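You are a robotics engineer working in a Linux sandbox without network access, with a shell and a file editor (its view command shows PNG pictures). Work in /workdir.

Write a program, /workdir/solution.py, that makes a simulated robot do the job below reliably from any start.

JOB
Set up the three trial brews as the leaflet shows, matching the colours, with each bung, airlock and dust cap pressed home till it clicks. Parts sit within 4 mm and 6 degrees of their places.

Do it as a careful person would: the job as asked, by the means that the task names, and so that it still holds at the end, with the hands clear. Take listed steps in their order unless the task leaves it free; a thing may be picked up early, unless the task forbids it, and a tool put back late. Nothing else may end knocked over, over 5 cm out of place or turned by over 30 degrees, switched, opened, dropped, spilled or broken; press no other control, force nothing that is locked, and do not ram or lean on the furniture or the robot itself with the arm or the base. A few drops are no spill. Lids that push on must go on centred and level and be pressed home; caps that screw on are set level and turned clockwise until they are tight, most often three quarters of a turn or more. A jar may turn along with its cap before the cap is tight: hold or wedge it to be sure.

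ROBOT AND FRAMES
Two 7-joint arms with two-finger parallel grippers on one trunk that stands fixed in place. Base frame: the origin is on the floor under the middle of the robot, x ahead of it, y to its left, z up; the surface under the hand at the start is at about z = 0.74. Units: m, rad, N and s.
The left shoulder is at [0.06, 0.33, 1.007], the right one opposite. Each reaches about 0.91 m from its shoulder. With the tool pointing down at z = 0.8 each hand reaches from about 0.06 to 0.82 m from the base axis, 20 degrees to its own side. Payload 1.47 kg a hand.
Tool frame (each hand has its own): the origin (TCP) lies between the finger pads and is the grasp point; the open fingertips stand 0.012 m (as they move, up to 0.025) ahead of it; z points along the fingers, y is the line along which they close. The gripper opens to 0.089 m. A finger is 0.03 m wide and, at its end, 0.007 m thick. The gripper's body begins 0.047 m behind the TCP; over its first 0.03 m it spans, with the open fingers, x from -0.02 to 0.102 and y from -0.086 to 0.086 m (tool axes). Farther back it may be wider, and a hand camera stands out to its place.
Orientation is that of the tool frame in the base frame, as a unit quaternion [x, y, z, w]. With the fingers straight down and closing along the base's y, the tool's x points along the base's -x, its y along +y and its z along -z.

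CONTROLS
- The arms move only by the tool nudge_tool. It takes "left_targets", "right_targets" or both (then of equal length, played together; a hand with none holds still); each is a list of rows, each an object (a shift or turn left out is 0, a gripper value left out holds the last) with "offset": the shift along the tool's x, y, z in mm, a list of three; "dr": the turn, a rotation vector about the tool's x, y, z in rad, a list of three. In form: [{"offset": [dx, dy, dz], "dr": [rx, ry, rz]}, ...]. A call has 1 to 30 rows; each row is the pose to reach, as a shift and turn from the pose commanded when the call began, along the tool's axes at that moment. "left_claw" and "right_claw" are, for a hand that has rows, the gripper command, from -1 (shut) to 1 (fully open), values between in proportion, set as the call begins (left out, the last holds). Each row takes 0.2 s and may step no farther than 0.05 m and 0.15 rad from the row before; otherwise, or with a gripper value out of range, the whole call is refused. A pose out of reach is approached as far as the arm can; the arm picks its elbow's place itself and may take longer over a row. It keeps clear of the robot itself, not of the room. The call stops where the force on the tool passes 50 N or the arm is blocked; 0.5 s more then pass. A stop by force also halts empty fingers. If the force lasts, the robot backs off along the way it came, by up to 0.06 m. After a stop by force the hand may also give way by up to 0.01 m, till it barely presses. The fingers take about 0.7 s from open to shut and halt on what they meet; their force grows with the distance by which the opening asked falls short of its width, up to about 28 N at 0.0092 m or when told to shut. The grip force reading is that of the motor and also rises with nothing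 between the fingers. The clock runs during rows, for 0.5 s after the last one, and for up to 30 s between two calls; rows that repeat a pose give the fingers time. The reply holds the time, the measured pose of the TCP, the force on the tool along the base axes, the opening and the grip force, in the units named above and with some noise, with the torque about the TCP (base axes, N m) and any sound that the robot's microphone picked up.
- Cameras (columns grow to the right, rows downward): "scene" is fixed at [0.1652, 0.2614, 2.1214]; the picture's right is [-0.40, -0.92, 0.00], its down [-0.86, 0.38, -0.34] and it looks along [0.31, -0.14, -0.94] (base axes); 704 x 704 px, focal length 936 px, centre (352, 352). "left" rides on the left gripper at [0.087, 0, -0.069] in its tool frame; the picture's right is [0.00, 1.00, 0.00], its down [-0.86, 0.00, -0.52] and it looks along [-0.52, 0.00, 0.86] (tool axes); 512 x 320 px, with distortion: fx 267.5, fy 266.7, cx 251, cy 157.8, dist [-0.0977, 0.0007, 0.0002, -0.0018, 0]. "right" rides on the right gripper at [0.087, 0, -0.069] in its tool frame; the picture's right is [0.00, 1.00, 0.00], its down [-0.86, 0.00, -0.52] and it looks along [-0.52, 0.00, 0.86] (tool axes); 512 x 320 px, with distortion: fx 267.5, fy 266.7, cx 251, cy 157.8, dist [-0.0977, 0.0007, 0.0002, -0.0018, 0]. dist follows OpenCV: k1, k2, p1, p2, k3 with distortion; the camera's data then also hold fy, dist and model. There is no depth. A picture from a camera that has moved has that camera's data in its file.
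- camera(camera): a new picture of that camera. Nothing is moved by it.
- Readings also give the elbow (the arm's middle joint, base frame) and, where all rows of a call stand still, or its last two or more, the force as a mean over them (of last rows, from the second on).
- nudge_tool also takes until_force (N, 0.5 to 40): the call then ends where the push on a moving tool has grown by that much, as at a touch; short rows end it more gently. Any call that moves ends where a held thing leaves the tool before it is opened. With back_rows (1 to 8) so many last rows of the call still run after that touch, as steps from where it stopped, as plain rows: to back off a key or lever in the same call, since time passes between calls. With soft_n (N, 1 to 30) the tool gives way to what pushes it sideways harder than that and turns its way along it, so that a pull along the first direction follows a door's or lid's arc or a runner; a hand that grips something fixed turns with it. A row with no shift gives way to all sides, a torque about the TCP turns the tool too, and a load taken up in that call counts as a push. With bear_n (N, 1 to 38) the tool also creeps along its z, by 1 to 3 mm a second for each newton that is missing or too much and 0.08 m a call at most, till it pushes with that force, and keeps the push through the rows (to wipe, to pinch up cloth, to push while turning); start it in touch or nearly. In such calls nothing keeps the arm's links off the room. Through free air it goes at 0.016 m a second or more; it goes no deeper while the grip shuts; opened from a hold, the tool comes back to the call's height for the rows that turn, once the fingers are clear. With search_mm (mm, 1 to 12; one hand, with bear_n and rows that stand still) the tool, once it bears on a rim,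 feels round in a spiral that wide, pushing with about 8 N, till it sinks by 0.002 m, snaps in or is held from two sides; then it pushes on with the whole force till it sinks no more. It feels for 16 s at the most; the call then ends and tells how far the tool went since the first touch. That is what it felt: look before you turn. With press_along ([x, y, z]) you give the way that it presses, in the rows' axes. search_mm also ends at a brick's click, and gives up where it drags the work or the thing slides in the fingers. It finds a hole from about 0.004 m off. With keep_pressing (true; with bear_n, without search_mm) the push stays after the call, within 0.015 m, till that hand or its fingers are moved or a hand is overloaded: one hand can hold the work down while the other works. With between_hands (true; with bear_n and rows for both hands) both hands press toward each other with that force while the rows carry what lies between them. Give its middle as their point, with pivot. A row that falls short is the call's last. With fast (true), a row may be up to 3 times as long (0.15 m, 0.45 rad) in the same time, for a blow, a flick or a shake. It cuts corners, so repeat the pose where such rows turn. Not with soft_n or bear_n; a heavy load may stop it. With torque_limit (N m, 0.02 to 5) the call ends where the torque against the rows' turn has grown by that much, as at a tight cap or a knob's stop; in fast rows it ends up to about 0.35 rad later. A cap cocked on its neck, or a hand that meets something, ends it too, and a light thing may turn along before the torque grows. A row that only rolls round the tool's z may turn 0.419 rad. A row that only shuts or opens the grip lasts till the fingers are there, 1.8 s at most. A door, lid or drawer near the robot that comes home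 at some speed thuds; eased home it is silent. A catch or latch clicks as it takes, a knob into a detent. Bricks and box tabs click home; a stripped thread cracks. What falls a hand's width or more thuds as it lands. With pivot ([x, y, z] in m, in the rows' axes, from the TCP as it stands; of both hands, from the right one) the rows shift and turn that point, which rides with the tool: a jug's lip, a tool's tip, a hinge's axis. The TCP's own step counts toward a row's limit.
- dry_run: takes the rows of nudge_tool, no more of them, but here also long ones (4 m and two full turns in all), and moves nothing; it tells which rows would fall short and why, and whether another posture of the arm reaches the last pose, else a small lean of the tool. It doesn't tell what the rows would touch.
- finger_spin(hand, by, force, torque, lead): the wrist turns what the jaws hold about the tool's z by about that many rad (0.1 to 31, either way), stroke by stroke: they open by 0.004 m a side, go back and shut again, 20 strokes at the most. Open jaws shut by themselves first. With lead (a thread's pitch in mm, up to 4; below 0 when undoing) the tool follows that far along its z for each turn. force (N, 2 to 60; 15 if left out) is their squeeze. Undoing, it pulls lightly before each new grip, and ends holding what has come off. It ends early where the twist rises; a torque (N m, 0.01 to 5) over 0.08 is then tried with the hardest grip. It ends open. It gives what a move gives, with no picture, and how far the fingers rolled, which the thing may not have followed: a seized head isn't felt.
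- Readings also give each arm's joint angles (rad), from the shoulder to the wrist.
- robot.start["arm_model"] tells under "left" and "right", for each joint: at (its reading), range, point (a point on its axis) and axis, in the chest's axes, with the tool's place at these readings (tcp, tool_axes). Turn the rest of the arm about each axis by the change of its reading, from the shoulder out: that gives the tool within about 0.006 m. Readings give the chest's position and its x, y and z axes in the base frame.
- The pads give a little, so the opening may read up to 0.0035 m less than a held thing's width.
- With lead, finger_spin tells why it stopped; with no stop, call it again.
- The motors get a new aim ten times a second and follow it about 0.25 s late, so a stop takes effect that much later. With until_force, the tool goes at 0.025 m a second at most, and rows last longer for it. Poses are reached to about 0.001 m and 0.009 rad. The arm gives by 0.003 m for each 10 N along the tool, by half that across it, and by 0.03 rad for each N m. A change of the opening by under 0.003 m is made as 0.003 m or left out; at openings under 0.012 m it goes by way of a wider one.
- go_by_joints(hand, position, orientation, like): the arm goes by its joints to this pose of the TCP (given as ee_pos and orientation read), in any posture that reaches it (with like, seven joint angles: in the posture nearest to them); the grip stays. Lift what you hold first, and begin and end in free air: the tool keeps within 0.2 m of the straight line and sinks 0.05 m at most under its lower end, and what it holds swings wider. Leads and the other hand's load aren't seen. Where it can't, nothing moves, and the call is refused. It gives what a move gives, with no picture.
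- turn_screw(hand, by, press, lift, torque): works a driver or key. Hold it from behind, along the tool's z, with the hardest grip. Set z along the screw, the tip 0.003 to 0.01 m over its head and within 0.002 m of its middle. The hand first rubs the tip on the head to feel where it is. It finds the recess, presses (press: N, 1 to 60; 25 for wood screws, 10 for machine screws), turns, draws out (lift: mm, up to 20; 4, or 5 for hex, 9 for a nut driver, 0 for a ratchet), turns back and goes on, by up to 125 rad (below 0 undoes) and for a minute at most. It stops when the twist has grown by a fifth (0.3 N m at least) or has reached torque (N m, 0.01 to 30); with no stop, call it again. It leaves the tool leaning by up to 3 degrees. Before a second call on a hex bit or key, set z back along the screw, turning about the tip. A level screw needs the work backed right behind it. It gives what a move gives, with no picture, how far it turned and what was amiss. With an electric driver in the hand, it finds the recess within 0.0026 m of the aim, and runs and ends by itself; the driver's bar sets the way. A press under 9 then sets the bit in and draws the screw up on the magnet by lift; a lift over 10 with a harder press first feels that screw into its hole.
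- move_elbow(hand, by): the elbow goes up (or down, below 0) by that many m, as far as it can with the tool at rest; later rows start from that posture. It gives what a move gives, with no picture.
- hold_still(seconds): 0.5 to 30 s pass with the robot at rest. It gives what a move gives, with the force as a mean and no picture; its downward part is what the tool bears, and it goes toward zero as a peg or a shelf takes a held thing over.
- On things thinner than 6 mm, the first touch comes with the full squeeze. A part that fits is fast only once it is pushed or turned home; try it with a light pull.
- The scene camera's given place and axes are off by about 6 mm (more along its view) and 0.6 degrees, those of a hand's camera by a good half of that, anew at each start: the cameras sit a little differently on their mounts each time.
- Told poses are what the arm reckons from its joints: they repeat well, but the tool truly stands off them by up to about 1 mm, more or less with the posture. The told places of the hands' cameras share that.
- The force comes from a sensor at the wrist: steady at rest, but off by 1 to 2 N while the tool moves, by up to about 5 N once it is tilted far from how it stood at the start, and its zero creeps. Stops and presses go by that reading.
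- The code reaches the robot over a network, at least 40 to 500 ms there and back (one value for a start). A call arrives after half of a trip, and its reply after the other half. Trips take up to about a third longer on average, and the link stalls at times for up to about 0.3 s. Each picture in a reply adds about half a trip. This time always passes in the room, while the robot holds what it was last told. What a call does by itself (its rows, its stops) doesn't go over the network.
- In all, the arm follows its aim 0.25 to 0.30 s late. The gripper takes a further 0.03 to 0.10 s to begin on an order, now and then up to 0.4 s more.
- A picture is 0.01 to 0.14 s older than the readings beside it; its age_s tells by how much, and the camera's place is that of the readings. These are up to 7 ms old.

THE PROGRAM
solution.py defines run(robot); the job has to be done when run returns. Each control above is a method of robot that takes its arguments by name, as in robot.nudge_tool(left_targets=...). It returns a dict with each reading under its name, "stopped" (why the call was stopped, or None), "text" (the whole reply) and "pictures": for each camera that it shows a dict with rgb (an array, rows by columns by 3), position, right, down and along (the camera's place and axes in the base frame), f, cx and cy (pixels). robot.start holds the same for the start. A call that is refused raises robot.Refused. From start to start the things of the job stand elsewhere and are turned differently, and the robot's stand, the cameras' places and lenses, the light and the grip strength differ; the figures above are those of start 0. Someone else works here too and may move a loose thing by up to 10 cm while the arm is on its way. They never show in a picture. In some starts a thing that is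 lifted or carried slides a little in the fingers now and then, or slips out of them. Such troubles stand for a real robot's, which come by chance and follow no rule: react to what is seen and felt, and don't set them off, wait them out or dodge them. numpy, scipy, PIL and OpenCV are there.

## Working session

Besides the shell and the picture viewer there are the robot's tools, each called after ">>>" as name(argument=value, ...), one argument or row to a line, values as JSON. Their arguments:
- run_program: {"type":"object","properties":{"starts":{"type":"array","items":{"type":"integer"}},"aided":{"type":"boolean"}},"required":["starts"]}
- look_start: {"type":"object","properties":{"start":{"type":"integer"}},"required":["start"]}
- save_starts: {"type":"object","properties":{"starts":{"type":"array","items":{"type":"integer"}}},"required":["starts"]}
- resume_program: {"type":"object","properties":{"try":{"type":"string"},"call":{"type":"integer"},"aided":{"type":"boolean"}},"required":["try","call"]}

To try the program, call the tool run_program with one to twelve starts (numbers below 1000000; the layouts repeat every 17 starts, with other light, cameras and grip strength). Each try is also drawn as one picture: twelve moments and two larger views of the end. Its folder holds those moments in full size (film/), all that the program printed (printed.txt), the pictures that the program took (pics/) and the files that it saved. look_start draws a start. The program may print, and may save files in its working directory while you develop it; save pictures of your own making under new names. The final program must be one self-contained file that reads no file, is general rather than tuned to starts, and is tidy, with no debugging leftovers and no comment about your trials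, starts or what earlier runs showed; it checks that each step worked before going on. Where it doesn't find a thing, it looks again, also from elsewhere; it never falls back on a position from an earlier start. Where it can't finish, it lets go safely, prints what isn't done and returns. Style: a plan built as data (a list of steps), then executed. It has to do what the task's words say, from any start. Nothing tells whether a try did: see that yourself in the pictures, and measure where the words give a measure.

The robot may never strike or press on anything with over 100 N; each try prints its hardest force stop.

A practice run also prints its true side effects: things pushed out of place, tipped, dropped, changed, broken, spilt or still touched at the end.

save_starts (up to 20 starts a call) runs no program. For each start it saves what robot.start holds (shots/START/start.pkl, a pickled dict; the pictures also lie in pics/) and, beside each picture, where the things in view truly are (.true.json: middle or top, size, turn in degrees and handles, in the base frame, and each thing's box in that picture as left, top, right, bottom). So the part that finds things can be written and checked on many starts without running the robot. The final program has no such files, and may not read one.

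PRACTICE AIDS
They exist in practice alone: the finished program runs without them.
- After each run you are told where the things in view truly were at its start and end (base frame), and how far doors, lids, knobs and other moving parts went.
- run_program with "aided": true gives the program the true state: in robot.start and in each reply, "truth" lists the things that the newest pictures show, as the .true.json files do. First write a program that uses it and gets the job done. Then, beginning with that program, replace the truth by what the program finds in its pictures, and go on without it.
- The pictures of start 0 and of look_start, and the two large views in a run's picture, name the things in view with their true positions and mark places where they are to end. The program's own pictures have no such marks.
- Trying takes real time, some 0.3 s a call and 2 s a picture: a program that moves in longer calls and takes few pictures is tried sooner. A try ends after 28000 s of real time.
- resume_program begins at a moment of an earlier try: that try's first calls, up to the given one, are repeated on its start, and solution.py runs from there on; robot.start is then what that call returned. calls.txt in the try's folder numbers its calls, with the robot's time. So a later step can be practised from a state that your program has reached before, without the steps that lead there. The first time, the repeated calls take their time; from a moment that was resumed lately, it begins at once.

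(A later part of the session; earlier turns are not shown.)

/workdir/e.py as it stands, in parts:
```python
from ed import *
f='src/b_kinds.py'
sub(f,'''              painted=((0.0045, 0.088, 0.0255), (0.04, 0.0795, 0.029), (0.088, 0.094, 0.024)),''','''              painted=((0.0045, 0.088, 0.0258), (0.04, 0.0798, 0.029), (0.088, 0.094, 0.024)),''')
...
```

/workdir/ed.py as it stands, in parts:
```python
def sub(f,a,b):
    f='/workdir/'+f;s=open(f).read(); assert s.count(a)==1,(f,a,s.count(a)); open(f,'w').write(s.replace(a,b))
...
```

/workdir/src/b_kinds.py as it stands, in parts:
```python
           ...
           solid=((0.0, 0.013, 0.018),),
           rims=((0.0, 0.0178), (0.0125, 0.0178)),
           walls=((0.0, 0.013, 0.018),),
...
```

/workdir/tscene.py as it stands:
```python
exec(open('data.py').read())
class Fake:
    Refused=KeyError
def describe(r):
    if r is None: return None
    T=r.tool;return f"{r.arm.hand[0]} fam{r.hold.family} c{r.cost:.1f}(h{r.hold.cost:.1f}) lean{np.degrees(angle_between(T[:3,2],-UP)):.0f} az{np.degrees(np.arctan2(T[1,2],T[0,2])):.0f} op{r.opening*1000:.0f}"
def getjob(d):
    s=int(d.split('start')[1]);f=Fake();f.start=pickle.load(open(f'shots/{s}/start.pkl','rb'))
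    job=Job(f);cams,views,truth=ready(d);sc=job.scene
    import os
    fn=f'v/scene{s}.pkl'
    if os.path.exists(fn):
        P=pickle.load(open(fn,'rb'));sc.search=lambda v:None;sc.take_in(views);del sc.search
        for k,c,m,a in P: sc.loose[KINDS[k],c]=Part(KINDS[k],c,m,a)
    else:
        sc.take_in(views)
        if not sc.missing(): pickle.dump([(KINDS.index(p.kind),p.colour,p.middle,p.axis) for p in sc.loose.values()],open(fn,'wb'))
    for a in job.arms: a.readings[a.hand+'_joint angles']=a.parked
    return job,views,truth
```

```bash
cd /workdir && cat src/j_plan.py
```

```text
# ----------------------------------------------------------------------------------------------
# Planning how to take, set down and see a part
# ----------------------------------------------------------------------------------------------
SPINS = pose(turn(circle(24)[:, None] * UP))
OPENINGS = ((0.016, 0.0), (0.008, 0.7))                             # wider than the part, and the cost of that
TOUCHING = 0.0015                                                   # the least room for the hand
HOVER = 0.075                                                       # how far over its goal the hand stops to look
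PRESSING_GAP = 0.022


@dataclass(eq=False)
class Hold:
    tool: np.ndarray        # in the part's frame
    width: float
    use: int
    cost: float
    family: tuple           # holds that differ only by a shift


@dataclass(eq=False)
class Reach:
    """A tool pose, and how an arm gets there: from a posture, straight along a way."""
    arm: Arm
    tool: np.ndarray
    way: np.ndarray         # from the goal back to where it begins
    posture: np.ndarray
    opening: float
    cost: float
    hold: Hold = None


def contact(tools, grip):
    """For tool poses round a part's axis: how long a line the pads touch of a cylinder, and the height of its middle."""
    low, high, radius, _ = grip
    heights = np.arange(low + 0.0005, high, 0.001)
    points = apply(np.linalg.inv(tools), grid((-0.004, 0.004), [0], heights))
    depth = fingertip(2 * radius) - points[..., 2]
    touched = ((np.abs(points[..., 0]) < 0.016) & (depth > 0) & (depth < 0.034)).reshape(len(tools), 2, -1).all(1)
    return 0.001 * touched.sum(1), touched @ heights / np.maximum(touched.sum(1), 1)


@lru_cache
def holds(kind):
    """The ways in which the jaws can hold a kind of part."""
    found, below = [], Part.standing(BELOW[kind], "", (kind.sinks - BELOW[kind].height) * UP)
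    whole = Part.standing(kind, "", np.zeros(3))
    for grip, degrees, side, aside in itertools.product(kind.grips, range(0, 181, 15), (1, -1), np.arange(-0.012, 0.013, 0.004)):
        low, high, radius, use = grip
        axes = leaning(0.0, np.radians(degrees), side)
        tools = pose(axes, grid([aside], [0], np.arange(low - 0.02, high + 0.02, (high - low) / 12)) - axes[:, 2] * (fingertip(2 * radius) - 0.015))
        length, middle = contact(tools, grip)
        cost = (1.5 * (1 - np.minimum(length / min(high - low, 0.024), 1)) + 15 * np.abs(middle - (low + high) / 2)
                + 20 * abs(aside) + 0.5 * (degrees / 90) ** 2 + 0.2 * (side < 0))
        possible = (length > 0.0055) & (hand_room([whole], tools, 2 * radius + 0.008, 0.01) > TOUCHING)
        seats = possible & (hand_room([below], tools, 2 * radius, 0.01) > TOUCHING) & (degrees <= 90) & (use != FOR_SHIFTING)
        for chosen, own_use in ((seats, use), (possible & (use != FOR_UPRIGHT) & ~seats.any(), FOR_SHIFTING)):
            found += [Hold(tools[i], 2 * radius, own_use, cost[i], (low, degrees, side)) for i in np.flatnonzero(chosen)]
    if kind.height < WIDE_OPEN - 0.01:
        for side, aside, depth in itertools.product((1, -1), (-0.008, 0, 0.008), (0.006, 0.011)):
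            axes = np.array([[0, 0, 1], [side, 0, 0], [0, side, 0]])
            tool = pose(axes, whole.middle - axes @ (aside, 0, fingertip(kind.height) - depth))
            found.append(Hold(tool, kind.height, FOR_SHIFTING, 1.2 + 30 * abs(aside) - 30 * depth, ("ends", side)))
    return found


@lru_cache
def presses(kind):
    """Tool poses, in a part's frame, with the fingertips on the middle of its top."""
    leans = np.radians((0, 15, 30, 45))
    return [Hold(pose(axes, kind.height * UP - axes @ (-0.016 * (lean > 0), 0, fingertip(PRESSING_GAP))), PRESSING_GAP,
                 FOR_ALL, 2 * lean + 0.3 * (lean > 0), (lean,)) for lean, axes in zip(leans, leaning(0.0, leans))]


def rate(arm, tools, ways, costs, groups, width, opening, things, floor, close):
    """Adds to the costs of tool poses, and gives the postures at the start of their ways.

    The hand keeps well clear of the things, and just clear of the floor and what is close to it on purpose.
    Costs turn infinite where a pose can't be reached, or where its group has better ones."""
    postures = np.zeros((len(tools), 7))

    def judge(test, kept=len(tools)):
        order = np.lexsort((costs, groups))
        costs[order[np.arange(len(order)) - np.searchsorted(groups[order], groups[order]) >= kept]] = np.inf
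        alive = np.flatnonzero(np.isfinite(costs))
        if len(alive):
            costs[alive] += test(alive)

    def penalty(room, ample):
        return np.where(room > TOUCHING, ramp(room, ample, TOUCHING) ** 2, np.inf)

    def reachable(alive):
        there, strain = arm.kinematics.solve(tools[alive], 2)
        postures[alive], reached = arm.kinematics.follow(shifted(tools[alive], ways[alive]), there, 6)
        room = np.minimum(*(clearance(things + floor, *arm.links(ends)[1:]) for ends in (there, postures[alive])))
        return np.where(reached, strain + arm.kinematics.strain(postures[alive]) / 2, np.inf) + penalty(room, 0.04)

    def along_way(alive):
        poses = [shifted(tools[alive], share * ways[alive]) for share in (0, 0.2, 0.5, 1)]
        return (2 * penalty(np.min([hand_room(things, at, opening, 0.012) for at in poses], 0), 0.012)
                + penalty(np.min([hand_room(floor + close, at, opening, 0.004) for at in poses], 0), 0.0035))

    judge(lambda alive: np.where((tools[alive, 2, 2] < 0.05) & (np.abs(tools[alive, 2, 1]) < 0.55), 2 * np.abs(tools[alive, 2, 1]), np.inf))
    judge(lambda alive: penalty(hand_room(floor, tools[alive], width, 0.004, tips_only=True), 0.0035))
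    judge(lambda alive: 0.5 * penalty(hand_room(things, tools[alive], opening, 0.008, tips_only=True), 0.008), kept=40)
    judge(along_way, kept=4)
    judge(reachable, kept=2)
    return postures


def fingertips(tools, gap):
    return apply(tools, grid([0], (-gap / 2, gap / 2), [fingertip(gap)]))


def reaches(arm, frames, options, things, floor, close, openings=OPENINGS, shunned=()):
    """The best way to reach each of some holds on a part that may be at any of some frames, the best first.

    The fingertips keep off the shunned places if they can."""
    best = {}
    for width, (spare, extra) in itertools.product({hold.width for hold in options}, openings):
        own = [hold for hold in options if hold.width == width]
        if min((reach.cost for reach in best.values()), default=np.inf) < extra + 0.5 and extra:
            continue
        tools = (frames @ np.array([hold.tool for hold in own])[:, None]).reshape(-1, 4, 4)
        across = tools[:, :3, 1]
        ways, opening = HOVER * unit(UP - across * across[:, 2:]), min(width + spare, WIDE_OPEN)
        families = np.unique([str(hold.family) for hold in own], return_inverse=True)[1]
        groups = (families[:, None] * len(frames) + np.arange(len(frames))).ravel()
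        costs = np.repeat([hold.cost + extra for hold in own], len(frames))
        for place in shunned:
            costs += 1.5 * ramp(norm(fingertips(tools, width) - place), 0.025, 0.005).sum(1)
        postures = rate(arm, tools, ways, costs, groups, width, opening, things, floor, close)
        costs += 0.1 * norm(postures - arm.posture)
        for i in np.flatnonzero(np.isfinite(costs)):
            hold = own[i // len(frames)]
            if hold not in best or costs[i] < best[hold].cost:
                best[hold] = Reach(arm, tools[i], ways[i], postures[i], opening, costs[i], hold)
    return sorted(best.values(), key=lambda reach: reach.cost)


def best_of_families(found, count=2):
    chosen = []
    for reach in found:
        if sum(other.hold.family == reach.hold.family for other in chosen) < count:
            chosen.append(reach)
    return chosen


def viewpoints(arm, points, things, blockers, like=None):
    """Postures from which the camera has some points in plain sight, with their costs and the directions of sight.

    Those are best in which the tool is turned like a given pose: the camera then errs as it does on the held part."""
    if arm.held and arm.held.kind.liquid:
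        axis = arm.tool[:3, :3] @ arm.held.axis
        axes = SPINS[:, :3, :3] @ turn(unit(np.cross(axis, UP)) * angle_between(axis, UP)) @ arm.tool[:3, :3]
    else:
        axes = leaning(*grid(circle(12), np.radians((-20, 0, 25, 50, 70))).T)
    middle, eye = points.mean(0), arm.camera.on_tool[:3, 3]
    distance = 0.17 + min(norm(points - middle).max(), 0.07)
    spots = np.array([(0.5, 0.36), (0.25, 0.36), (0.75, 0.36), (0.5, 0.2)])
    sights = arm.camera.sight(spots * arm.camera.shape[::-1]) @ arm.camera.on_tool[:3, :3].T
    targets = np.vstack([eye + far * sights for far in distance + np.array((0, 0.06, 0.12))])
    tools = pose(axes[:, None], middle - np.einsum("aij,tj->ati", axes, targets)).reshape(-1, 4, 4)
    slant = angle_between(middle - apply(tools, eye), -UP)
    costs = 3 * (slant - 0.7) ** 2 + np.where(slant > 1.1, np.inf, 0)
    if like is not None:
        across = unit(like[:3, 1] * (1, 1, 0))
        shifts = grid(np.arange(-3, 4) * 0.03, np.arange(-3, 4) * 0.04, np.arange(-2, 3) * 0.035)
        tools = np.concatenate([tools, shifted(like, shifts @ np.array([across, np.cross(UP, across), UP]))])
        costs = np.r_[costs + 3, 4 * norm(shifts)]
    view, eyes = arm.view(), apply(tools, eye)
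    view = masked(view, [arm.held.moved(view.tool)] if arm.held else [])
    seen = sample(cv2.erode(view.open, np.ones((15, 15)), borderValue=0), view.project(apply(view.tool @ np.linalg.inv(tools), points)))
    usable = np.flatnonzero(np.isfinite(costs) & (seen.mean(1) > 0.4))
    if not len(usable):
        return np.zeros((0, 7)), np.zeros(0), np.zeros((0, 3))
    lines = points[:, None] + (eyes[usable, None, None] - points[:, None]) * np.linspace(0.1, 0.7, 7)[:, None]
    seen = seen[usable] * (clearance(blockers, lines, enough=0.004) > 0.002)
    postures, strain = arm.kinematics.solve(tools[usable], 2)
    rays = middle - eyes[usable]
    costs = costs[usable] + strain + 8 * (norm(rays) - distance) + 5 * (1 - seen.mean(1))
    usable = np.flatnonzero(costs < 10)
    usable = usable[arm.room(postures[usable], things)[1] > 0.02] if len(usable) else usable
    return postures[usable], costs[usable], unit(rays[usable])
```

```bash
cd /workdir && cat src/k_job.py
```

```text
# ----------------------------------------------------------------------------------------------
# The job
# ----------------------------------------------------------------------------------------------
SURVEY = ((0.44, -0.13, -30, 50), (0.43, -0.34, 30, 50), (0.62, -0.24, 0, 40), (0.64, -0.32, 60, 5), (0.70, -0.45, -60, 5))
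SURVEY_HEIGHT = 1.16        # of the camera; above: its x and y and the tool's azimuth and lean, for the right hand
HOPS = np.vstack([np.zeros(3), 0.0018 * heading(circle(6)[[0, 3, 1, 4, 2, 5]]), 0.0036 * heading(circle(10))])
TOUCH_FORCE, PROBE_FORCE, HELD_FORCE, PRESS_FORCE = 4, 6, 30, 40
LAID_FROM = 0.008           # how far the fingertips may stand below a small part that is laid down
MOST_LEAN = np.radians(4.5)


@dataclass(eq=False)
class Carry:
    """How to take a part and where to bring it: to its seat, or else to one of some frames on the table."""
    cost: float
    pick: Reach = None
    rests: np.ndarray = None


class Job:
    def __init__(self, robot):
        readings = dict(robot.start)
        self.arms = [Arm(robot, readings, hand) for hand in HANDS]
        self.scene = Scene(self.arms)
        self.first_views = [arm.view() for arm in self.arms]
        self.random = np.random.default_rng(0)
        self.home = set()           # the kinds and colours of the parts that are home
        self.missed = []            # where the fingertips were to be in grips that failed

    # -- Moving about and looking

    def other(self, arm):
        return self.arms[1 - self.arms.index(arm)]

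    def nearer(self, point):
        return min(self.arms, key=lambda arm: norm(arm.kinematics.shoulder - point))

    def things(self, arm, without=None):
        """What an arm has to keep clear of while the other is parked, apart from the floor."""
        other = self.other(arm)
        return self.scene.furniture() + self.scene.parts(without) + [other.body(other.parked)]

    def park(self, arm):
        other = self.other(arm)
        arm.travel(arm.parked, self.scene.floor + self.scene.furniture() + self.scene.parts() + [other.body(other.posture)])

    def send(self, arm, posture):
        self.park(self.other(arm))
        arm.travel(posture, self.things(arm) + self.scene.floor)

    def survey(self):
        """Looks over the whole table with both hands; each further time from other places."""
        views, self.first_views = self.first_views, []
        scatter = 0 if views else np.array([0.05, 0.07, 25, 8])
        for arm, side in zip(self.arms[::-1], (1, -1)):
            arm.jaws(WIDE_OPEN)
            for spot in SURVEY:
                for x, y, azimuth, lean in spot + scatter * self.random.normal(size=(4, 4)) * np.arange(3, -1, -1)[:, None] / 3:
                    axes = leaning(side * np.radians(azimuth), np.radians(lean))
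                    tool = pose(axes, (x, side * y, SURVEY_HEIGHT) - axes @ arm.camera.on_tool[:3, 3])
                    postures, strain = arm.kinematics.solve(tool[None])
                    if np.isfinite(strain[0]) and arm.room(postures, self.things(arm) + self.scene.floor)[1][0] > 0.02:
                        with contextlib.suppress(NoWay):
                            self.send(arm, postures[0])
                            views.append(arm.look())
                            break
        if self.scene.table is None:
            calibrate(views)
        self.scene.take_in(views)

    def inspect(self, arm, part, count, points=None, like=None):
        """Close views of a part, or of some points near it, from several sides."""
        blockers = self.scene.furniture() + self.scene.parts(without=part)
        postures, costs, sights = viewpoints(arm, part.hull() if points is None else points,
                                             self.things(arm) + self.scene.floor, blockers, like)
        views = []
        while len(views) < count and np.isfinite(costs).any():
            best = np.argmin(costs + 0.3 * norm(postures - arm.posture))
            costs[best] = np.inf
            with contextlib.suppress(NoWay):
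                self.send(arm, postures[best])
                views.append(self.look_past(arm))
                costs += 3 * ramp(angle_between(sights, sights[best]), 1.1, 0)
        if not views:
            raise Trouble(f"there is no way to look at the {part}")
        return views

    def look_past(self, arm):
        """A view without what the hand holds; from it, the place of that in the fingers is measured."""
        view = arm.look()
        if not arm.held:
            return view
        held = fit_in_hand(view, arm.held)
        if credibility([view], held.moved(view.tool)) < ABSENT:
            raise Trouble(f"the {held} is not seen in the fingers")
        arm.held = held
        return masked(view, [held.moved(view.tool)])

    def watch(self, arm, views, kind, colour):
        """Views of a seat, and what they show below it. Where the given ones don't show that, it looks over the whole holder."""
        with contextlib.suppress(Trouble):
            return views, self.scene.follow(views, kind, colour)
        points = np.array([self.scene.holder.dot(own).top + 0.003 * UP for own in COLOURS]
                          + [self.scene.seat(BOTTLE, own).top for own in COLOURS])
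        views = self.inspect(arm, self.scene.seat(BOTTLE, colour), 3, points)
        doubted, self.scene.doubted = self.scene.doubted, True
        below = self.scene.follow(views, kind, colour)
        self.scene.doubted = doubted
        return views, below

    def examine(self, arm, kind, colour):
        """The uppermost part of a brew as close views show it. If it isn't there, it counts as lost."""
        views, below = self.watch(arm, self.inspect(arm, self.scene.brew(colour), 3), kind, colour)
        if below:
            part = Part.standing(kind, colour, below.top - 0.7 * kind.sinks * below.axis, below.axis)
            near = self.scene.of(views, part)
            part = fit_edges(near, part, np.diag([0.0015, 0.0015, 0.004, 0.08, 0.08, 0.08])[:5])
            part = part if credibility(near, part) > CREDIBLE else None
        else:
            part = self.scene.fit_brew(views, self.scene.brew(colour))
        if not part:
            self.scene.placed[colour].remove(kind)
            self.home.discard((kind, colour))
            raise Trouble(f"the {colour} {kind.name} was not found")
        return part

    # -- Choosing how to carry a part

    def beneath(self, colour):
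        return [self.scene.brew(colour)] if self.scene.placed[colour] else []

    def puts(self, arm, options, goals, close, carried=None):
        things = [thing for thing in self.things(arm, without=carried)
                  if not any(isinstance(thing, Part) and overlap(thing, near) for near in close)]
        return reaches(arm, goals, options, things, self.scene.floor, close)

    def choose(self, part, viewer, rests=None):
        """The best way to carry a part to its seat, or to one of some frames; the hand that has seen it is preferred."""
        uses = [FOR_ALL] + [FOR_UPRIGHT] * int(part.lean < 0.2) + [FOR_SHIFTING] * (rests is not None)
        options = [hold for hold in holds(part.kind) if hold.use in uses]
        goals, close = (self.scene.seat(part.kind, part.colour).frame @ SPINS, self.beneath(part.colour)) if rests is None else (rests, [])
        carries = [Carry(np.inf)]
        for arm in self.arms:
            picks = reaches(arm, part.frame @ SPINS, options, self.things(arm, without=part), self.scene.floor, [part],
                            shunned=self.missed)
            picks = {pick.hold: pick for pick in best_of_families(picks)}
            carries += [Carry(picks[put.hold].cost + put.cost - put.hold.cost - (arm is viewer), picks[put.hold], rests)
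                        for put in self.puts(arm, list(picks), goals, close, part)]
        return min(carries, key=lambda carry: carry.cost + self.random.normal(0, 0.05))

    def resting_frames(self, kind, leans=None):
        """Frames of a part on free spots of the table: at rest, or at some other leans."""
        parts = [Part(kind, "", np.zeros(3), axis) for lean in leans or kind.rests
                 for axis in heading(np.pi + np.radians((0, -30, 30, -60, 60, -90, 90)) if lean else [0]) * np.sin(lean) + UP * np.cos(lean)]
        return np.concatenate([shifted(part.frame, spot + (LAID_FROM * (kind != BOTTLE) - part.lowest) * UP) @ SPINS
                               for spot in self.scene.free_spots(2) for part in parts])

    def prepare(self, kind, colour, bearable):
        """A part, close views of it by the hand that is to take it, and the way to carry it.

        It goes by way of the table where the cost of the straight way is more than bearable."""
        viewer = views = None
        for _ in range(6):
            if (kind, colour) not in self.scene.loose:
                raise Trouble(f"the {colour} {kind.name} is no longer where it was")
            part = self.scene.loose[kind, colour]
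            carry = self.choose(part, viewer) if bearable else Carry(np.inf)
            if carry.cost > bearable:
                detour = self.choose(part, viewer, self.resting_frames(kind))
                carry = detour if detour.cost + 2 < carry.cost else carry
            if viewer and (not carry.pick or carry.pick.arm is viewer):
                return part, views, carry
            viewer = carry.pick.arm if carry.pick else self.nearer(part.middle)
            views = self.inspect(viewer, part, 3)
            self.scene.review(views, part)
            now = self.scene.loose.get((kind, colour))
            viewer = viewer if now and norm(now.middle - part.middle) < 0.02 else None
        raise Trouble(f"the {colour} {kind.name} is not seen clearly")

    # -- Taking and setting down

    def take(self, part, views, reach):
        """Comes down just over a part, sees that it is still there, and lifts it."""
        arm = reach.arm
        arm.jaws(reach.opening)
        self.send(arm, reach.posture)
        tips = apply(reach.tool, grid((-0.016, 0.016), (-reach.opening / 2, reach.opening / 2), [fingertip(reach.opening)]))
        share = np.clip((part.highest + 0.006 - tips[:, 2].min()) / reach.way[2], 0.3, 1)
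        arm.move(shifted(reach.tool, share * reach.way))
        last = self.scene.of([arm.look()], part)
        now = fit_edges(self.scene.of(views, part) + last, part, 0.05 * UNTURNED)
        if last and credibility(last, now) < ABSENT:
            arm.move(shifted(reach.tool, reach.way), within=0.01)
            raise Trouble(f"the {part} is no longer where it was")
        goal = shifted(reach.tool, now.middle - part.middle)
        arm.move(shifted(goal, share * reach.way))
        arm.line(goal, step=0.01, until_force=TOUCH_FORCE)
        arrived = norm(arm.tool[:3, 3] - goal[:3, 3]) < 0.004
        inside = now.moved(np.linalg.inv(arm.tool))
        if arrived:
            arm.jaws(0)
        if not arrived or not -0.007 < arm.gap - reach.hold.width < 0.004:
            self.missed += list(fingertips(goal, reach.hold.width))
            self.let_go(reach)
            raise Trouble(f"the fingers missed the {part}")
        axis = unit(inside.axis * (1, 0, 1)) if abs(inside.axis[1]) < 0.7 else unit(inside.axis * (0, 1, 0))
        arm.held = replace(inside, middle=inside.middle * (1, 0, 1), axis=axis)
        del self.scene.loose[part.kind, part.colour]
        arm.rise(HOVER * UP)
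        self.look_past(arm)

    def let_go(self, reach):
        reach.arm.held = None
        reach.arm.jaws(reach.opening)
        reach.arm.rise(reach.way)

    def replan(self, arm, goals, close):
        """The best way to set down what an arm holds, as it truly lies in the fingers."""
        hold = Hold(np.linalg.inv(arm.held.frame), arm.gap + (0.005 if arm.held.kind == BUNG else 0.001), FOR_ALL, 0, ())
        found = self.puts(arm, [hold], goals, close) or self.puts(arm, [hold], shifted(goals, 0.004 * UP), close)
        if not found:
            raise Trouble(f"there is no way to set down the {arm.held}")
        return found[0]

    def set_aside(self, arm, goals):
        """Lays what an arm holds on a free spot of the table."""
        reach = self.replan(arm, goals, [])
        self.send(arm, reach.posture)
        arm.line(shifted(reach.tool, -(LAID_FROM + 0.008) * UP), until_force=TOUCH_FORCE)
        part = arm.held.moved(arm.tool)
        self.scene.loose[part.kind, part.colour] = part
        self.let_go(reach)

    def make_room(self, part):
        """Moves the nearest neighbour of a part out of its way."""
        for other in sorted(self.scene.loose.values(), key=lambda other: norm(other.middle - part.middle))[1:4]:
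            if norm(other.middle - part.middle) < 0.15:
                other, views, carry = self.prepare(other.kind, other.colour, bearable=0)
                if carry.pick:
                    self.take(other, views, carry.pick)
                    return self.set_aside(carry.pick.arm, carry.rests)
        raise Trouble(f"there is no way to take the {part}")

    # -- Seating a part

    def place(self, kind, colour):
        """Takes a part to its seat, by way of the table if it can't be gripped as it lies."""
        for detours in range(5):
            part, views, carry = self.prepare(kind, colour, bearable=6 + 3 * detours)
            seat = self.scene.seat(kind, colour)
            if norm((part.foot - seat.foot) * (1, 1, 0.4)) < 0.005 and part.lean < 0.15:
                del self.scene.loose[kind, colour]
                return
            if not carry.pick:
                self.make_room(part)
                continue
            self.take(part, views, carry.pick)
            if carry.rests is None:
                return self.insert(carry.pick.arm, kind, colour)
            self.set_aside(carry.pick.arm, carry.rests)
        raise Trouble(f"there is no way to bring the {colour} {kind.name} to its place")

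    def aim(self, reach, kind, colour):
        """Looks at a seat from near the start of a reach. Gives the part as it is to sit, and the tool's pose for that."""
        arm, holder = reach.arm, self.scene.holder
        if kind == BOTTLE:
            mark, points = holder.dot(colour), np.array([holder.dot(own).top + 0.003 * UP for own in COLOURS + (colour, colour)])
        else:
            mark = self.scene.brew(colour)
            points = mark.hull()[mark.hull()[:, 2] > HOLDER_TOP + 0.03]
        _, below = self.watch(arm, self.inspect(arm, mark, 2, points, shifted(reach.tool, reach.way)), kind, colour)
        seat = Part.standing(kind, colour, below.top - kind.sinks * below.axis, below.axis) if below else self.scene.seat(kind, colour)
        held = arm.held.moved(reach.tool)
        swing = turn(unit(np.cross(held.axis, seat.axis)) * angle_between(held.axis, seat.axis))
        return seat, pose(swing @ reach.tool[:3, :3], seat.foot + swing @ (reach.tool[:3, 3] - held.foot))

    def insert(self, arm, kind, colour):
        """Sets what an arm holds into its seat, and pushes it home if it clicks there."""
        for attempt in range(4):
            reach = self.replan(arm, self.scene.seat(kind, colour).frame @ SPINS, self.beneath(colour))
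            seat, seated = self.aim(reach, kind, colour)
            if norm(seated[:3, 3] - reach.tool[:3, 3]) > 0.015 or norm(turn_of(seated[:3, :3].T @ reach.tool[:3, :3])) > 0.15:
                continue
            self.send(arm, reach.posture)
            if self.enter(arm, seated, kind, HOPS if attempt else HOPS[:7]):
                if kind == BOTTLE or self.push(arm, seated, HELD_FORCE):
                    self.home.add((kind, colour))
                else:
                    self.look_past(arm)
                if (kind, colour) in self.home or arm.held.moved(arm.tool).foot[2] < seat.foot[2] + kind.sinks - 0.003:
                    self.scene.placed[colour].append(kind)
                    return self.let_go(reach)
            arm.move(shifted(seated, HOVER * UP), within=0.01)
        raise Trouble(f"the {colour} {kind.name} would not go in")

    def probe(self, arm, seated, kind):
        """Lowers a part gently towards its seat. Gives how deep it has gone in."""
        arm.move(shifted(seated, (kind.sinks + 0.005) * UP), within=0.0007)
        arm.line(shifted(seated, -0.006 * UP), step=0.003, until_force=PROBE_FORCE)
        return kind.sinks - (arm.tool[2, 3] - seated[2, 3])

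    def enter(self, arm, seated, kind, hops):
        """Tries places close to a seat till a part goes in and doesn't land on the rim. Tells whether it did."""
        depths, enough = [], 0.0025 if kind == BUNG else 0.5 * kind.sinks
        for hop in hops:
            depths.append(self.probe(arm, shifted(seated, hop), kind))
            if depths[-1] > max(depths[:-1], default=-np.inf) - 0.001 and max(depths[-1], depths[-1] - min(depths)) > enough:
                return depths[-1] < kind.sinks + 0.0045
            arm.line(shifted(arm.tool, (max(depths[-1], 0) + 0.005) * UP))
            if max(depths) - min(depths) > enough:
                return self.probe(arm, shifted(seated, hops[np.argmax(depths)]), kind) > max(depths) - 0.001
        return False

    def push(self, arm, seated, force):
        """Pushes down bit by bit till there is a click, and eases off again. Tells whether there was one."""
        clicks, start, unloaded, sent = arm.clicks, arm.tool, arm.force, np.zeros(3)
        for _ in range(16):
            load, now = arm.force - unloaded, arm.tool[:3, 3]
            if arm.clicks > clicks or load[2] > force or now[2] < seated[2, 3] - 0.007:
                break
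            step = (0.6 * (start[:3, 3] - now) + 0.0003 * load) * (1, 1, 0) - 0.004 * UP
            stopped = arm.line(pose(blend(arm.tool, start, 0.6)[:3, :3], now + step))
            sent = arm.tool[:3, 3] - start[:3, 3] if stopped else sent + step
            if stopped:
                break
        arm.line(shifted(arm.tool, 0.85 * (arm.tool[:3, 3] - start[:3, 3] - sent)))
        return arm.clicks > clicks

    def press(self, kind, colour):
        """Presses a part home from above with the fingertips."""
        brew, seat = self.scene.brew(colour), self.scene.seat(kind, colour)
        found = [reach for arm in self.arms for reach in reaches(arm, seat.frame @ SPINS, presses(kind), self.things(arm, without=brew),
                                                                 self.scene.floor, [], openings=((0.0, 0.0),))]
        if not found:
            raise Trouble(f"there is no way to press on the {seat}")
        reach = min(found, key=lambda reach: reach.cost)
        arm, part = reach.arm, self.examine(reach.arm, kind, colour)
        seated = shifted(reach.tool, (part.top - seat.top) * (1, 1, 0))
        arm.jaws(PRESSING_GAP)
        self.send(arm, reach.posture)
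        arm.move(shifted(seated, (kind.sinks + 0.008) * UP))
        arm.line(shifted(seated, -0.004 * UP), step=0.004, until_force=PROBE_FORCE)
        clicked = self.push(arm, seated, PRESS_FORCE)
        arm.rise(reach.way)
        if not clicked and self.examine(arm, kind, colour).top[2] > seat.top[2] + 0.0015:
            raise Trouble(f"the {seat} has not clicked")

    # -- The steps

    def fit(self, kind, colour):
        """Brings a part to its seat and sees that it is home. One that isn't on the table may have fallen into its seat."""
        if self.scene.doubted or (kind, colour) in self.scene.missing():
            self.survey()
        if (kind, colour) in self.scene.loose:
            self.place(kind, colour)
        if kind not in self.scene.placed[colour]:
            self.scene.placed[colour].append(kind)
        if (kind, colour) not in self.home:
            if kind == BOTTLE:
                self.examine(self.nearer(self.scene.holder.well(colour)), kind, colour)
            else:
                self.press(kind, colour)
            self.home.add((kind, colour))

    def check(self, kind, colour):
        """Sees that a brew stands complete and upright, up to its last part."""
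        if self.scene.doubted:
            self.survey()
        part = self.examine(self.nearer(self.scene.holder.well(colour)), kind, colour)
        if part.top[2] > self.scene.seat(kind, colour).top[2] + 0.003:
            self.home.discard((kind, colour))
            raise Trouble(f"the {colour} {kind.name} is not home")

    def clear(self):
        """Takes the hands away from the work."""
        for arm in self.arms:
            self.park(arm)

    def recover(self):
        """Backs off from whatever is close, and lays down what is held."""
        for arm in self.arms:
            with contextlib.suppress(Trouble):
                if arm.room(arm.posture, self.scene.floor + self.scene.furniture() + self.scene.parts())[1][0] < 0.015:
                    arm.rise(0.05 * UP)
            for leans in (None, None, (0, np.pi / 3), (0, np.pi / 3, np.pi)):
                with contextlib.suppress(Trouble):
                    if arm.held:
                        self.set_aside(arm, self.resting_frames(arm.held.kind, leans))
            if arm.held:
                with contextlib.suppress(Trouble):
                    arm.line(shifted(arm.tool, (TABLE - arm.tool[2, 3]) * UP), until_force=TOUCH_FORCE)
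                    arm.held = None
                    arm.jaws(arm.gap + 0.015)
                    arm.rise(HOVER * UP)
        self.scene.doubted |= bool(self.scene.missing())


# ----------------------------------------------------------------------------------------------
# The plan. As on the leaflet: all bottles, all bungs, all airlocks, all dust caps.
# ----------------------------------------------------------------------------------------------
TRIES = 8


@dataclass(frozen=True)
class Step:
    stage: int              # the steps of one stage may be taken in any order
    words: str
    action: object
    part: tuple = ()        # its kind and colour


PLAN = ([Step(0, "look over the table", Job.survey)]
        + [Step(stage, f"seat the {colour} {kind.name}", Job.fit, (kind, colour))
           for stage, kind in enumerate(KINDS, 1) for colour in COLOURS]
        + [Step(5, f"check the {colour} brew", Job.check, (CAP, colour)) for colour in COLOURS]
        + [Step(6, "take the hands away", Job.clear)])


def run(robot):
    job, done, troubles = Job(robot), set(), {step: [] for step in PLAN}

    def due(step):
        """Whether a step is still to be tried, and all that it builds on is done."""
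        earlier = [other for other in PLAN if other.stage < step.stage and other.part[1:] in ((), step.part[1:])]
        return step not in done and len(troubles[step]) < TRIES and (not step.part or done.issuperset(earlier))

    def order(step):
        """Within a stage, parts that lie come first: the hand needs the most room to seat them."""
        return step.stage, len(troubles[step]) // 2, -getattr(job.scene.loose.get(step.part), "lean", 0)

    while any(map(due, PLAN)):
        step = min(filter(due, PLAN), key=order)
        try:
            step.action(job, *step.part)
            done.add(step)
        except Trouble as trouble:
            troubles[step].append(str(trouble))
            job.recover()
            done = {other for other in done if not other.part or other.part in job.home}
    for step in PLAN:
        if step not in done:
            print(f"Not done: {step.words}", *troubles[step][-1:], sep="; ")
```

```bash
cd /workdir && cat ed.py replay.py sm.py dev_tail.py dev_traces.py ld.py && python3 - <<'E'
from ed import *
sub('src/b_kinds.py',"rims=((0.0, 0.0178), (0.0125, 0.0178)),","rims=((0.0, 0.0178), (0.013, 0.017), (0.012, 0.018)),")
E
grep -n "rims=((0.0, 0.0178" src/b_kinds.py
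```

```text
def sub(f,a,b):
    f='/workdir/'+f;s=open(f).read(); assert s.count(a)==1,(f,a,s.count(a)); open(f,'w').write(s.replace(a,b))
def cut(f,a,b,new):
    "replace from the start of a up to the start of b"
    f='/workdir/'+f;s=open(f).read(); assert s.count(a)==1,(f,a); i=s.index(a);j=s.index(b,i+1) if b else len(s); open(f,'w').write(s[:i]+new+s[j:])
# usage: exec(open('replay.py').read()); job=replay('runs/014_start10', stop, own=True)  -> runs till call number `stop`, namespace G
import pickle,glob,sys,time,cv2,numpy as np,io,contextlib
from mont import mont
class Stop(BaseException): pass
def records(d):
    f=open(d+'/rec.pkl','rb');out=[]
    while True:
        try: out.append(pickle.load(f))
        except Exception: return out
class Replayer:
    class Refused(Exception): pass
    def __init__(s,d,stop):
        s.d,s.stop,s.n,s.i=d,stop,0,0;s.rec=records(d);s.start=s.fill(s.rec[0][2]);s.files=sorted(glob.glob(d+'/pics/*.png'),key=lambda f:int(f.split('/')[-1].split('_')[0]))[3:]
    def fill(s,r):
        for h,p in r['pictures'].items(): p['rgb']=cv2.imread(f'{s.d}/pics/000_{h}.png' if s.i==0 else s.files.pop(0))[...,::-1].copy()
        return r
    def __getattr__(s,name):
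        def call(**kw):
            s.i+=1
            if s.n>=s.stop or s.i>=len(s.rec): raise Stop()
            nm,k,r=s.rec[s.i]
            if nm!=name: print('DIVERGED at',s.n,nm,name);raise Stop()
            if isinstance(r,str): raise s.Refused(r)
            s.n+=1;return s.fill(r)
        return call
def replay(d,stop=10**9,own=True,quiet=True,patch=None):
    G=globals()
    if own: exec(compile(open(d+'/solution.py').read(),d+'/solution.py','exec'),G)
    else: exec(compile(open('solution.py').read(),'solution.py','exec'),G)
    if patch: patch()
    try:
        with contextlib.redirect_stdout(io.StringIO()) if quiet else contextlib.nullcontext(): G['run'](Replayer(d,stop),record=False)
    except Stop as e:
        G['FRAMES']={};tb=e.__traceback__
        while tb: G['FRAMES'][tb.tb_frame.f_code.co_name]=dict(tb.tb_frame.f_locals);tb=tb.tb_next
    Dev.out=sys.stdout
    return Dev.job
src=open('data.py').read();exec(src[src.index('def overlay'):src.index('def close0')]);exec(src[src.index('def eov'):])
# summary of logs: python3 sm.py 019
import sys,glob,re
for d in sorted(glob.glob(f'runs/{sys.argv[1]}_*'),key=lambda d:int(d.split('start')[1])):
    L=open(d+'/log.txt').read().split('\n')
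    print('==',d,[l for l in L if 'END' in l or 'CRASH' in l][-1:], 'surveys',sum(l.strip().endswith(' survey') for l in L),'detours',sum('DETOUR' in l for l in L),'presses',sum(' press ' in l for l in L),'probes',sum('= probe' in l for l in L))
    for l in L:
        if ('TROUBLE' in l and 'no clear way' not in l) or ('!' in l and 'snap' not in l) or 'NOT SEEN' in l or 'make_room' in l: print('   ',l[:170])


# ---- dev only
import time, pickle, sys, traceback, os, functools
np.set_printoptions(suppress=True, linewidth=200, precision=3)
TRUE_NAME = {"bottle": "trial bottle", "bung": "bored bung", "airlock": "airlock", "dust cap": "dust cap"}
class Dev:
    out = None; depth = 0; truth = {}; clock = 0; job = None; n = 0; fresh = []; pics = 0
def log(*a):
    print(f"{Dev.n:4d} {Dev.clock:5.0f} " + " " * Dev.depth + " ".join(str(x) for x in a), file=Dev.out, flush=True)
def mm(v): return np.round(1000 * np.asarray(v), 1).tolist()
def versus(part, fresh=False):
    s = f"{part} at {np.round(part.middle, 3).tolist()} lean {np.degrees(part.lean):.1f} az {np.degrees(np.arctan2(part.axis[1], part.axis[0])):.0f}"
    ts = [t for t in (Dev.fresh if fresh else [t for ts in Dev.truth.values() for t in ts]) if t["name"] == TRUE_NAME.get(part.kind.name)]
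    if ts:
        t = min(ts, key=lambda t: norm(part.middle - t["centre"]))
        s += f" | ERR {mm(part.middle - t['centre'])} tilt {t['tilt']}"
    return s
def describe(r):
    if r is None: return None
    T = r.tool
    fam = tuple(x if isinstance(x, (str, int)) else round(float(x), 3) for x in r.hold.family)
    return f"{r.arm.hand[0]} fam{fam} c{r.cost:.1f}(h{r.hold.cost:.1f}) lean{np.degrees(angle_between(T[:3,2],-UP)):.0f} az{np.degrees(np.arctan2(T[1,2],T[0,2])):.0f} op{r.opening*1000:.0f}"
class Proxy:
    def __init__(s, robot, record=True):
        s.robot, s.start, s.Refused = robot, robot.start, robot.Refused
        s.rec = open("rec.pkl", "wb") if record else None
        s.calls = open("calls.log" if record else os.devnull, "w")
        s.keep(("start", {}, robot.start))
    def keep(s, item):
        name, kw, r = item
        if isinstance(r, dict):
            Dev.clock = r.get("clock", Dev.clock)
            if r.get("truth"):
                Dev.fresh = r["truth"]
                for t in r["truth"]:
                    old = [o for o in Dev.truth.get(t["name"], []) if norm(np.array(o["centre"]) - t["centre"]) > 0.012]
                    Dev.truth[t["name"]] = old + [t]
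            r = dict(r, pictures={h: {k: v for k, v in p.items() if k != "rgb"} for h, p in (r.get("pictures") or {}).items()})
        if s.rec: pickle.dump((name, kw, r), s.rec); s.rec.flush()
    def __getattr__(s, name):
        def call(**kw):
            try:
                r = getattr(s.robot, name)(**kw)
            except s.Refused as e:
                s.keep((name, kw, str(e))); print("REFUSED", name, e, file=s.calls); raise
            Dev.n += 1
            s.keep((name, kw, r))
            h = kw.get("hand") or ("left" if "left_targets" in kw else "right")
            if name not in ("camera", "hold_still"):
                rows = kw.get(h + "_targets")
                brief = {k: v for k, v in kw.items() if k not in ("hand", "like", "orientation", "position", h + "_targets", "press_along")}
                line = f"{name} {h} {len(rows) if rows else ''} {np.round(rows[-1]['offset'], 1).tolist() if rows else ''} {brief} -> {r[h + '_ee_pos']} F{r[h + '_force']} M{r[h + '_ft_torque']} gap {r[h + '_finger_gap']} {r['stopped'] or ''} {r.get('heard') or ''}"
                print(Dev.n, Dev.clock, line, file=s.calls, flush=True)
                if r.get("heard") or (r["stopped"] and "until_force" not in kw): log("!", r["stopped"] or "", r.get("heard") or "")
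            return r
        return call
def trace(cls, name, before=None, after=None):
    inner = getattr(cls, name, None)
    if inner is None: return
    @functools.wraps(inner)
    def outer(self, *a, **k):
        if before: log(name, before(self, *a, **k)); Dev.depth += 1
        try:
            r = inner(self, *a, **k)
        except Trouble as e:
            if not getattr(e, "logged", 0): log("TROUBLE in", name, ":", e); e.logged = 1
            raise
        finally:
            if before: Dev.depth -= 1
        if after:
            text = after(self, r, *a, **k)
            if text: log("=", name, text)
        return r
    setattr(cls, name, outer)
exec(DEV_TRACES)
real_run = run
def run(robot, record=True):
    Dev.out = open("log.txt", "w") if record else sys.stdout
    t0 = time.process_time()
    try:
        real_run(Proxy(robot, record))
    except Exception:
        log("CRASH", traceback.format_exc()); print("CRASH", traceback.format_exc()[-300:])
        if not record: raise
    import resource
    log("END cpu", round(time.process_time() - t0), "MB", resource.getrusage(resource.RUSAGE_SELF).ru_maxrss // 1024)
trace(Job, "survey", lambda s: setattr(Dev, "job", s) or "", lambda s, r: f"missing {[(k.name, c) for k, c in s.scene.missing()]} cam {[mm(a.camera.error) for a in s.arms]}")
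trace(Job, "place", lambda s, k, c: f"{c} {k.name}")
trace(Job, "press", lambda s, k, c: f"{c} {k.name}")
trace(Job, "make_room", lambda s, p: f"{p}")
trace(Job, "prepare", None, lambda s, r, *a, **k: versus(r[0]) + f" cred {credibility(s.scene.of(r[1], r[0]), r[0]):.2f} {'DETOUR' if r[2].rests is not None else ''} {r[2].cost:.1f} {describe(r[2].pick)}")
trace(Job, "take", None, lambda s, r, p, v, reach: f"gap {reach.arm.gap:.4f} in hand {mm(reach.arm.held.middle)} {reach.arm.held.axis}")
trace(Job, "look_past", None, lambda s, r, arm: arm.held and versus(arm.held.moved(r.tool), True) + f" in hand {mm(arm.held.middle)} {arm.held.axis} gap {arm.gap}")
trace(Job, "check", lambda s, k, c: c)
trace(Job, "replan", None, lambda s, r, *a: describe(r))
trace(Job, "examine", None, lambda s, r, *a: versus(r) if r else "NOT THERE")
trace(Scene, "fit_brew", None, lambda s, r, v, c: r and versus(Part.standing(BOTTLE, c.colour, r.foot, r.axis)) + f" cred {credibility(s.of(v, r), r):.2f}" or "NOT SEEN")
trace(Job, "probe", None, lambda s, r, arm, seated, k: f"{1000 * r:.1f} off {mm(arm.tool[:3, 3] - seated[:3, 3])[:2]} F {arm.read('force')}")
trace(Job, "push", None, lambda s, r, arm, seated, f: f"off {mm(arm.tool[:3, 3] - seated[:3, 3])} F {arm.read('force')} clicked {r}")
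trace(Job, "set_aside", lambda s, *a: "")
trace(Job, "recover", lambda s, *a: "")
trace(Job, "insert"); trace(Job, "fit")
trace(Arm, "travel")
PLAN[:] = [replace(step, action=getattr(Job, step.action.__name__)) for step in PLAN]
import glob,pickle,time
from mont import mont
exec(compile('\n\n'.join(open(f).read() for f in sorted(glob.glob('src/*.py'))),'src','exec'))
np.set_printoptions(suppress=True, linewidth=200, precision=3)
def cams_of(ds):
    out=[]
    for d in ds:
        c=Camera.__new__(Camera);c.__dict__.update(d);out.append(c)
    return out
def fat(s,cams):
    v=View.__new__(View);v.camera,v.raw,v.told,v.on_tool,v.gap=cams[s[0]],*s[1:];v.settle();v.paint();return v
def grey(m): return cv2.cvtColor(np.uint8(m),cv2.COLOR_GRAY2BGR)
63:           rims=((0.0, 0.0178), (0.013, 0.017), (0.012, 0.018)),
```

```bash
cd /workdir && cat ih.py q4.py t.py; grep -n "no clear way" runs/020_start15/log.txt | head -20
```

```text
exec(open('ld.py').read())
KN={k.name:k for k in KINDS};TN={"bottle": "trial bottle", "bung": "bored bung", "airlock": "airlock", "dust cap": "dust cap"}
def cases():
    for f in sorted(glob.glob('v/dump_*.pkl')):
        INH,C=pickle.load(open(f,'rb'));cams=cams_of(C)
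        for n,s,a,b,truth in INH:
            v=fat(s,cams);a,b=(Part(KN[p[0]],*p[1:]) for p in (a,b))
            ts=[t for t in truth if t['name']==TN[a.kind.name]]
            w=a.moved(v.tool);t=min(ts,key=lambda t:norm(w.middle-t['centre'])) if ts else None
            if t and norm(w.middle-t['centre'])>0.03: t=None
            yield f[7:-4],n,v,a,b,t
def err(v,p,t):
    w=p.moved(v.tool);e=(w.middle-t['centre'])@v.tool[:3,:3]*1000
    return e,np.degrees(w.lean)-t['tilt']
def eov(v,parts,centre,r,size=300,gain=1):
    p=v.project(centre);half=r*267/norm(centre-v.eye);S=size/2/half
    M=np.array([[S,0,size/2-S*p[0]],[0,S,size/2-S*p[1]]]);im=cv2.warpAffine(cv2.convertScaleAbs(v.raw[...,::-1].copy(),alpha=gain),M,(size,size),flags=cv2.INTER_CUBIC)
    for pt,col in zip(parts,((255,255,255),(0,255,0),(255,0,255))):
        P,px,n=edges_of(v,pt)
        for q in px@M[:,:2].T+M[:,2]: cv2.circle(im,(int(round(q[0])),int(round(q[1]))),1,col,-1)
    return im
exec(open('ih.py').read())
import sys
def evaluate(kind,f,K=None,show=False,data={}):
    if kind not in data:
        data[kind]=[c for c in cases() if c[3].kind.name==kind]
        for c in data[kind]: c[2].maps={c[3].shade:c[2].maps[c[3].shade],'glass':c[2].maps['glass']}
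    out=[];last=None
    for d,n,v,a,b,t in data[kind]:
        p=mine if last is not None and np.allclose(last.middle,a.middle) else a
        p=replace(p,kind=K or p.kind);mine=f(v,p);last=b
        if t:
            e,tl=err(v,mine,t);s=unit(mine.middle-v.camera.on_tool[:3,3]);out.append((e@s,e@np.cross((0,1,0),s),e[1],abs(tl),credibility([v],mine.moved(v.tool))))
            if show and (norm(e)>4 or abs(tl)>3.5): print('  ',d,n,mine,err(v,p,t)[0].round(1),round(err(v,p,t)[1]),'->',e.round(1),round(tl))
    out=np.array(out)
    print(kind,len(out),'med',np.median(out,0).round(2),'rms',np.sqrt((out**2).mean(0))[:4].round(2),'bad',(norm(out[:,:3])>4).sum(),(out[:,3]>3.5).sum(),'mincred',out[:,4].min().round(2),flush=True)
if __name__=='__main__' and len(sys.argv)>1:
    for k in sys.argv[1:]:
        if k=='dust cap':
            for rims in (CAP.rims,((0.0,0.0178),(0.013,0.017)),((0.0,0.0178),(0.013,0.0173)),((0.0,0.0178),(0.013,0.017),(0.012,0.018))):
                print(rims);evaluate(k,fit_in_hand,replace(CAP,rims=rims))
        else: evaluate(k,fit_in_hand,show=True)
exec(open('tscene.py').read())
import os
def report(parts,truth,views):
    out=[]
    for name,K in KN.items():
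        ts=[t for t in truth if t['name']==name]
        for c in COLOURS:
            p=parts.get((K,c))
            if p is None: out.append(f'  {c} {K.name}: MISSING');continue
            t=min(ts,key=lambda t:norm(p.middle-t['centre']));e=(p.middle-t['centre'])*1000;dt=np.degrees(p.lean)-t['tilt']
            cr=credibility(showing(views,p.middle),p)
            if norm(e)>3 or abs(dt)>6 or cr<1.2: out.append(f'  {c} {K.name}: cred {cr:.2f} err {e.round(1)} tilt {np.degrees(p.lean):.0f} true {t["tilt"]} at {t["centre"]}')
    return out
for d in RUNS[int(sys.argv[1])::2]:
    fn=f"v/scene{d.split('start')[1]}.pkl"
    if os.path.exists(fn): os.remove(fn)
    t0=time.time();job,views,truth=getjob(d)
    print(d,round(time.time()-t0));print('\n'.join(report(job.scene.loose,truth,views)),flush=True)
229:1010  1281  TROUBLE in travel : there is no clear way for the arm
236:1030  1303  TROUBLE in travel : there is no clear way for the arm
237:1030  1303  TROUBLE in travel : there is no clear way for the arm
238:1030  1303  TROUBLE in travel : there is no clear way for the arm
239:1030  1303  TROUBLE in travel : there is no clear way for the arm
240:1030  1303  TROUBLE in travel : there is no clear way for the arm
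241:1030  1303  TROUBLE in travel : there is no clear way for the arm
242:1030  1303  TROUBLE in travel : there is no clear way for the arm
243:1030  1303  TROUBLE in travel : there is no clear way for the arm
244:1030  1303  TROUBLE in travel : there is no clear way for the arm
245:1030  1303  TROUBLE in travel : there is no clear way for the arm
246:1030  1303  TROUBLE in travel : there is no clear way for the arm
247:1030  1303  TROUBLE in travel : there is no clear way for the arm
248:1030  1303  TROUBLE in travel : there is no clear way for the arm
249:1030  1303  TROUBLE in travel : there is no clear way for the arm
250:1030  1303  TROUBLE in travel : there is no clear way for the arm
251:1030  1303  TROUBLE in travel : there is no clear way for the arm
252:1030  1303  TROUBLE in travel : there is no clear way for the arm
253:1030  1303  TROUBLE in travel : there is no clear way for the arm
254:1030  1303  TROUBLE in travel : there is no clear way for the arm
```

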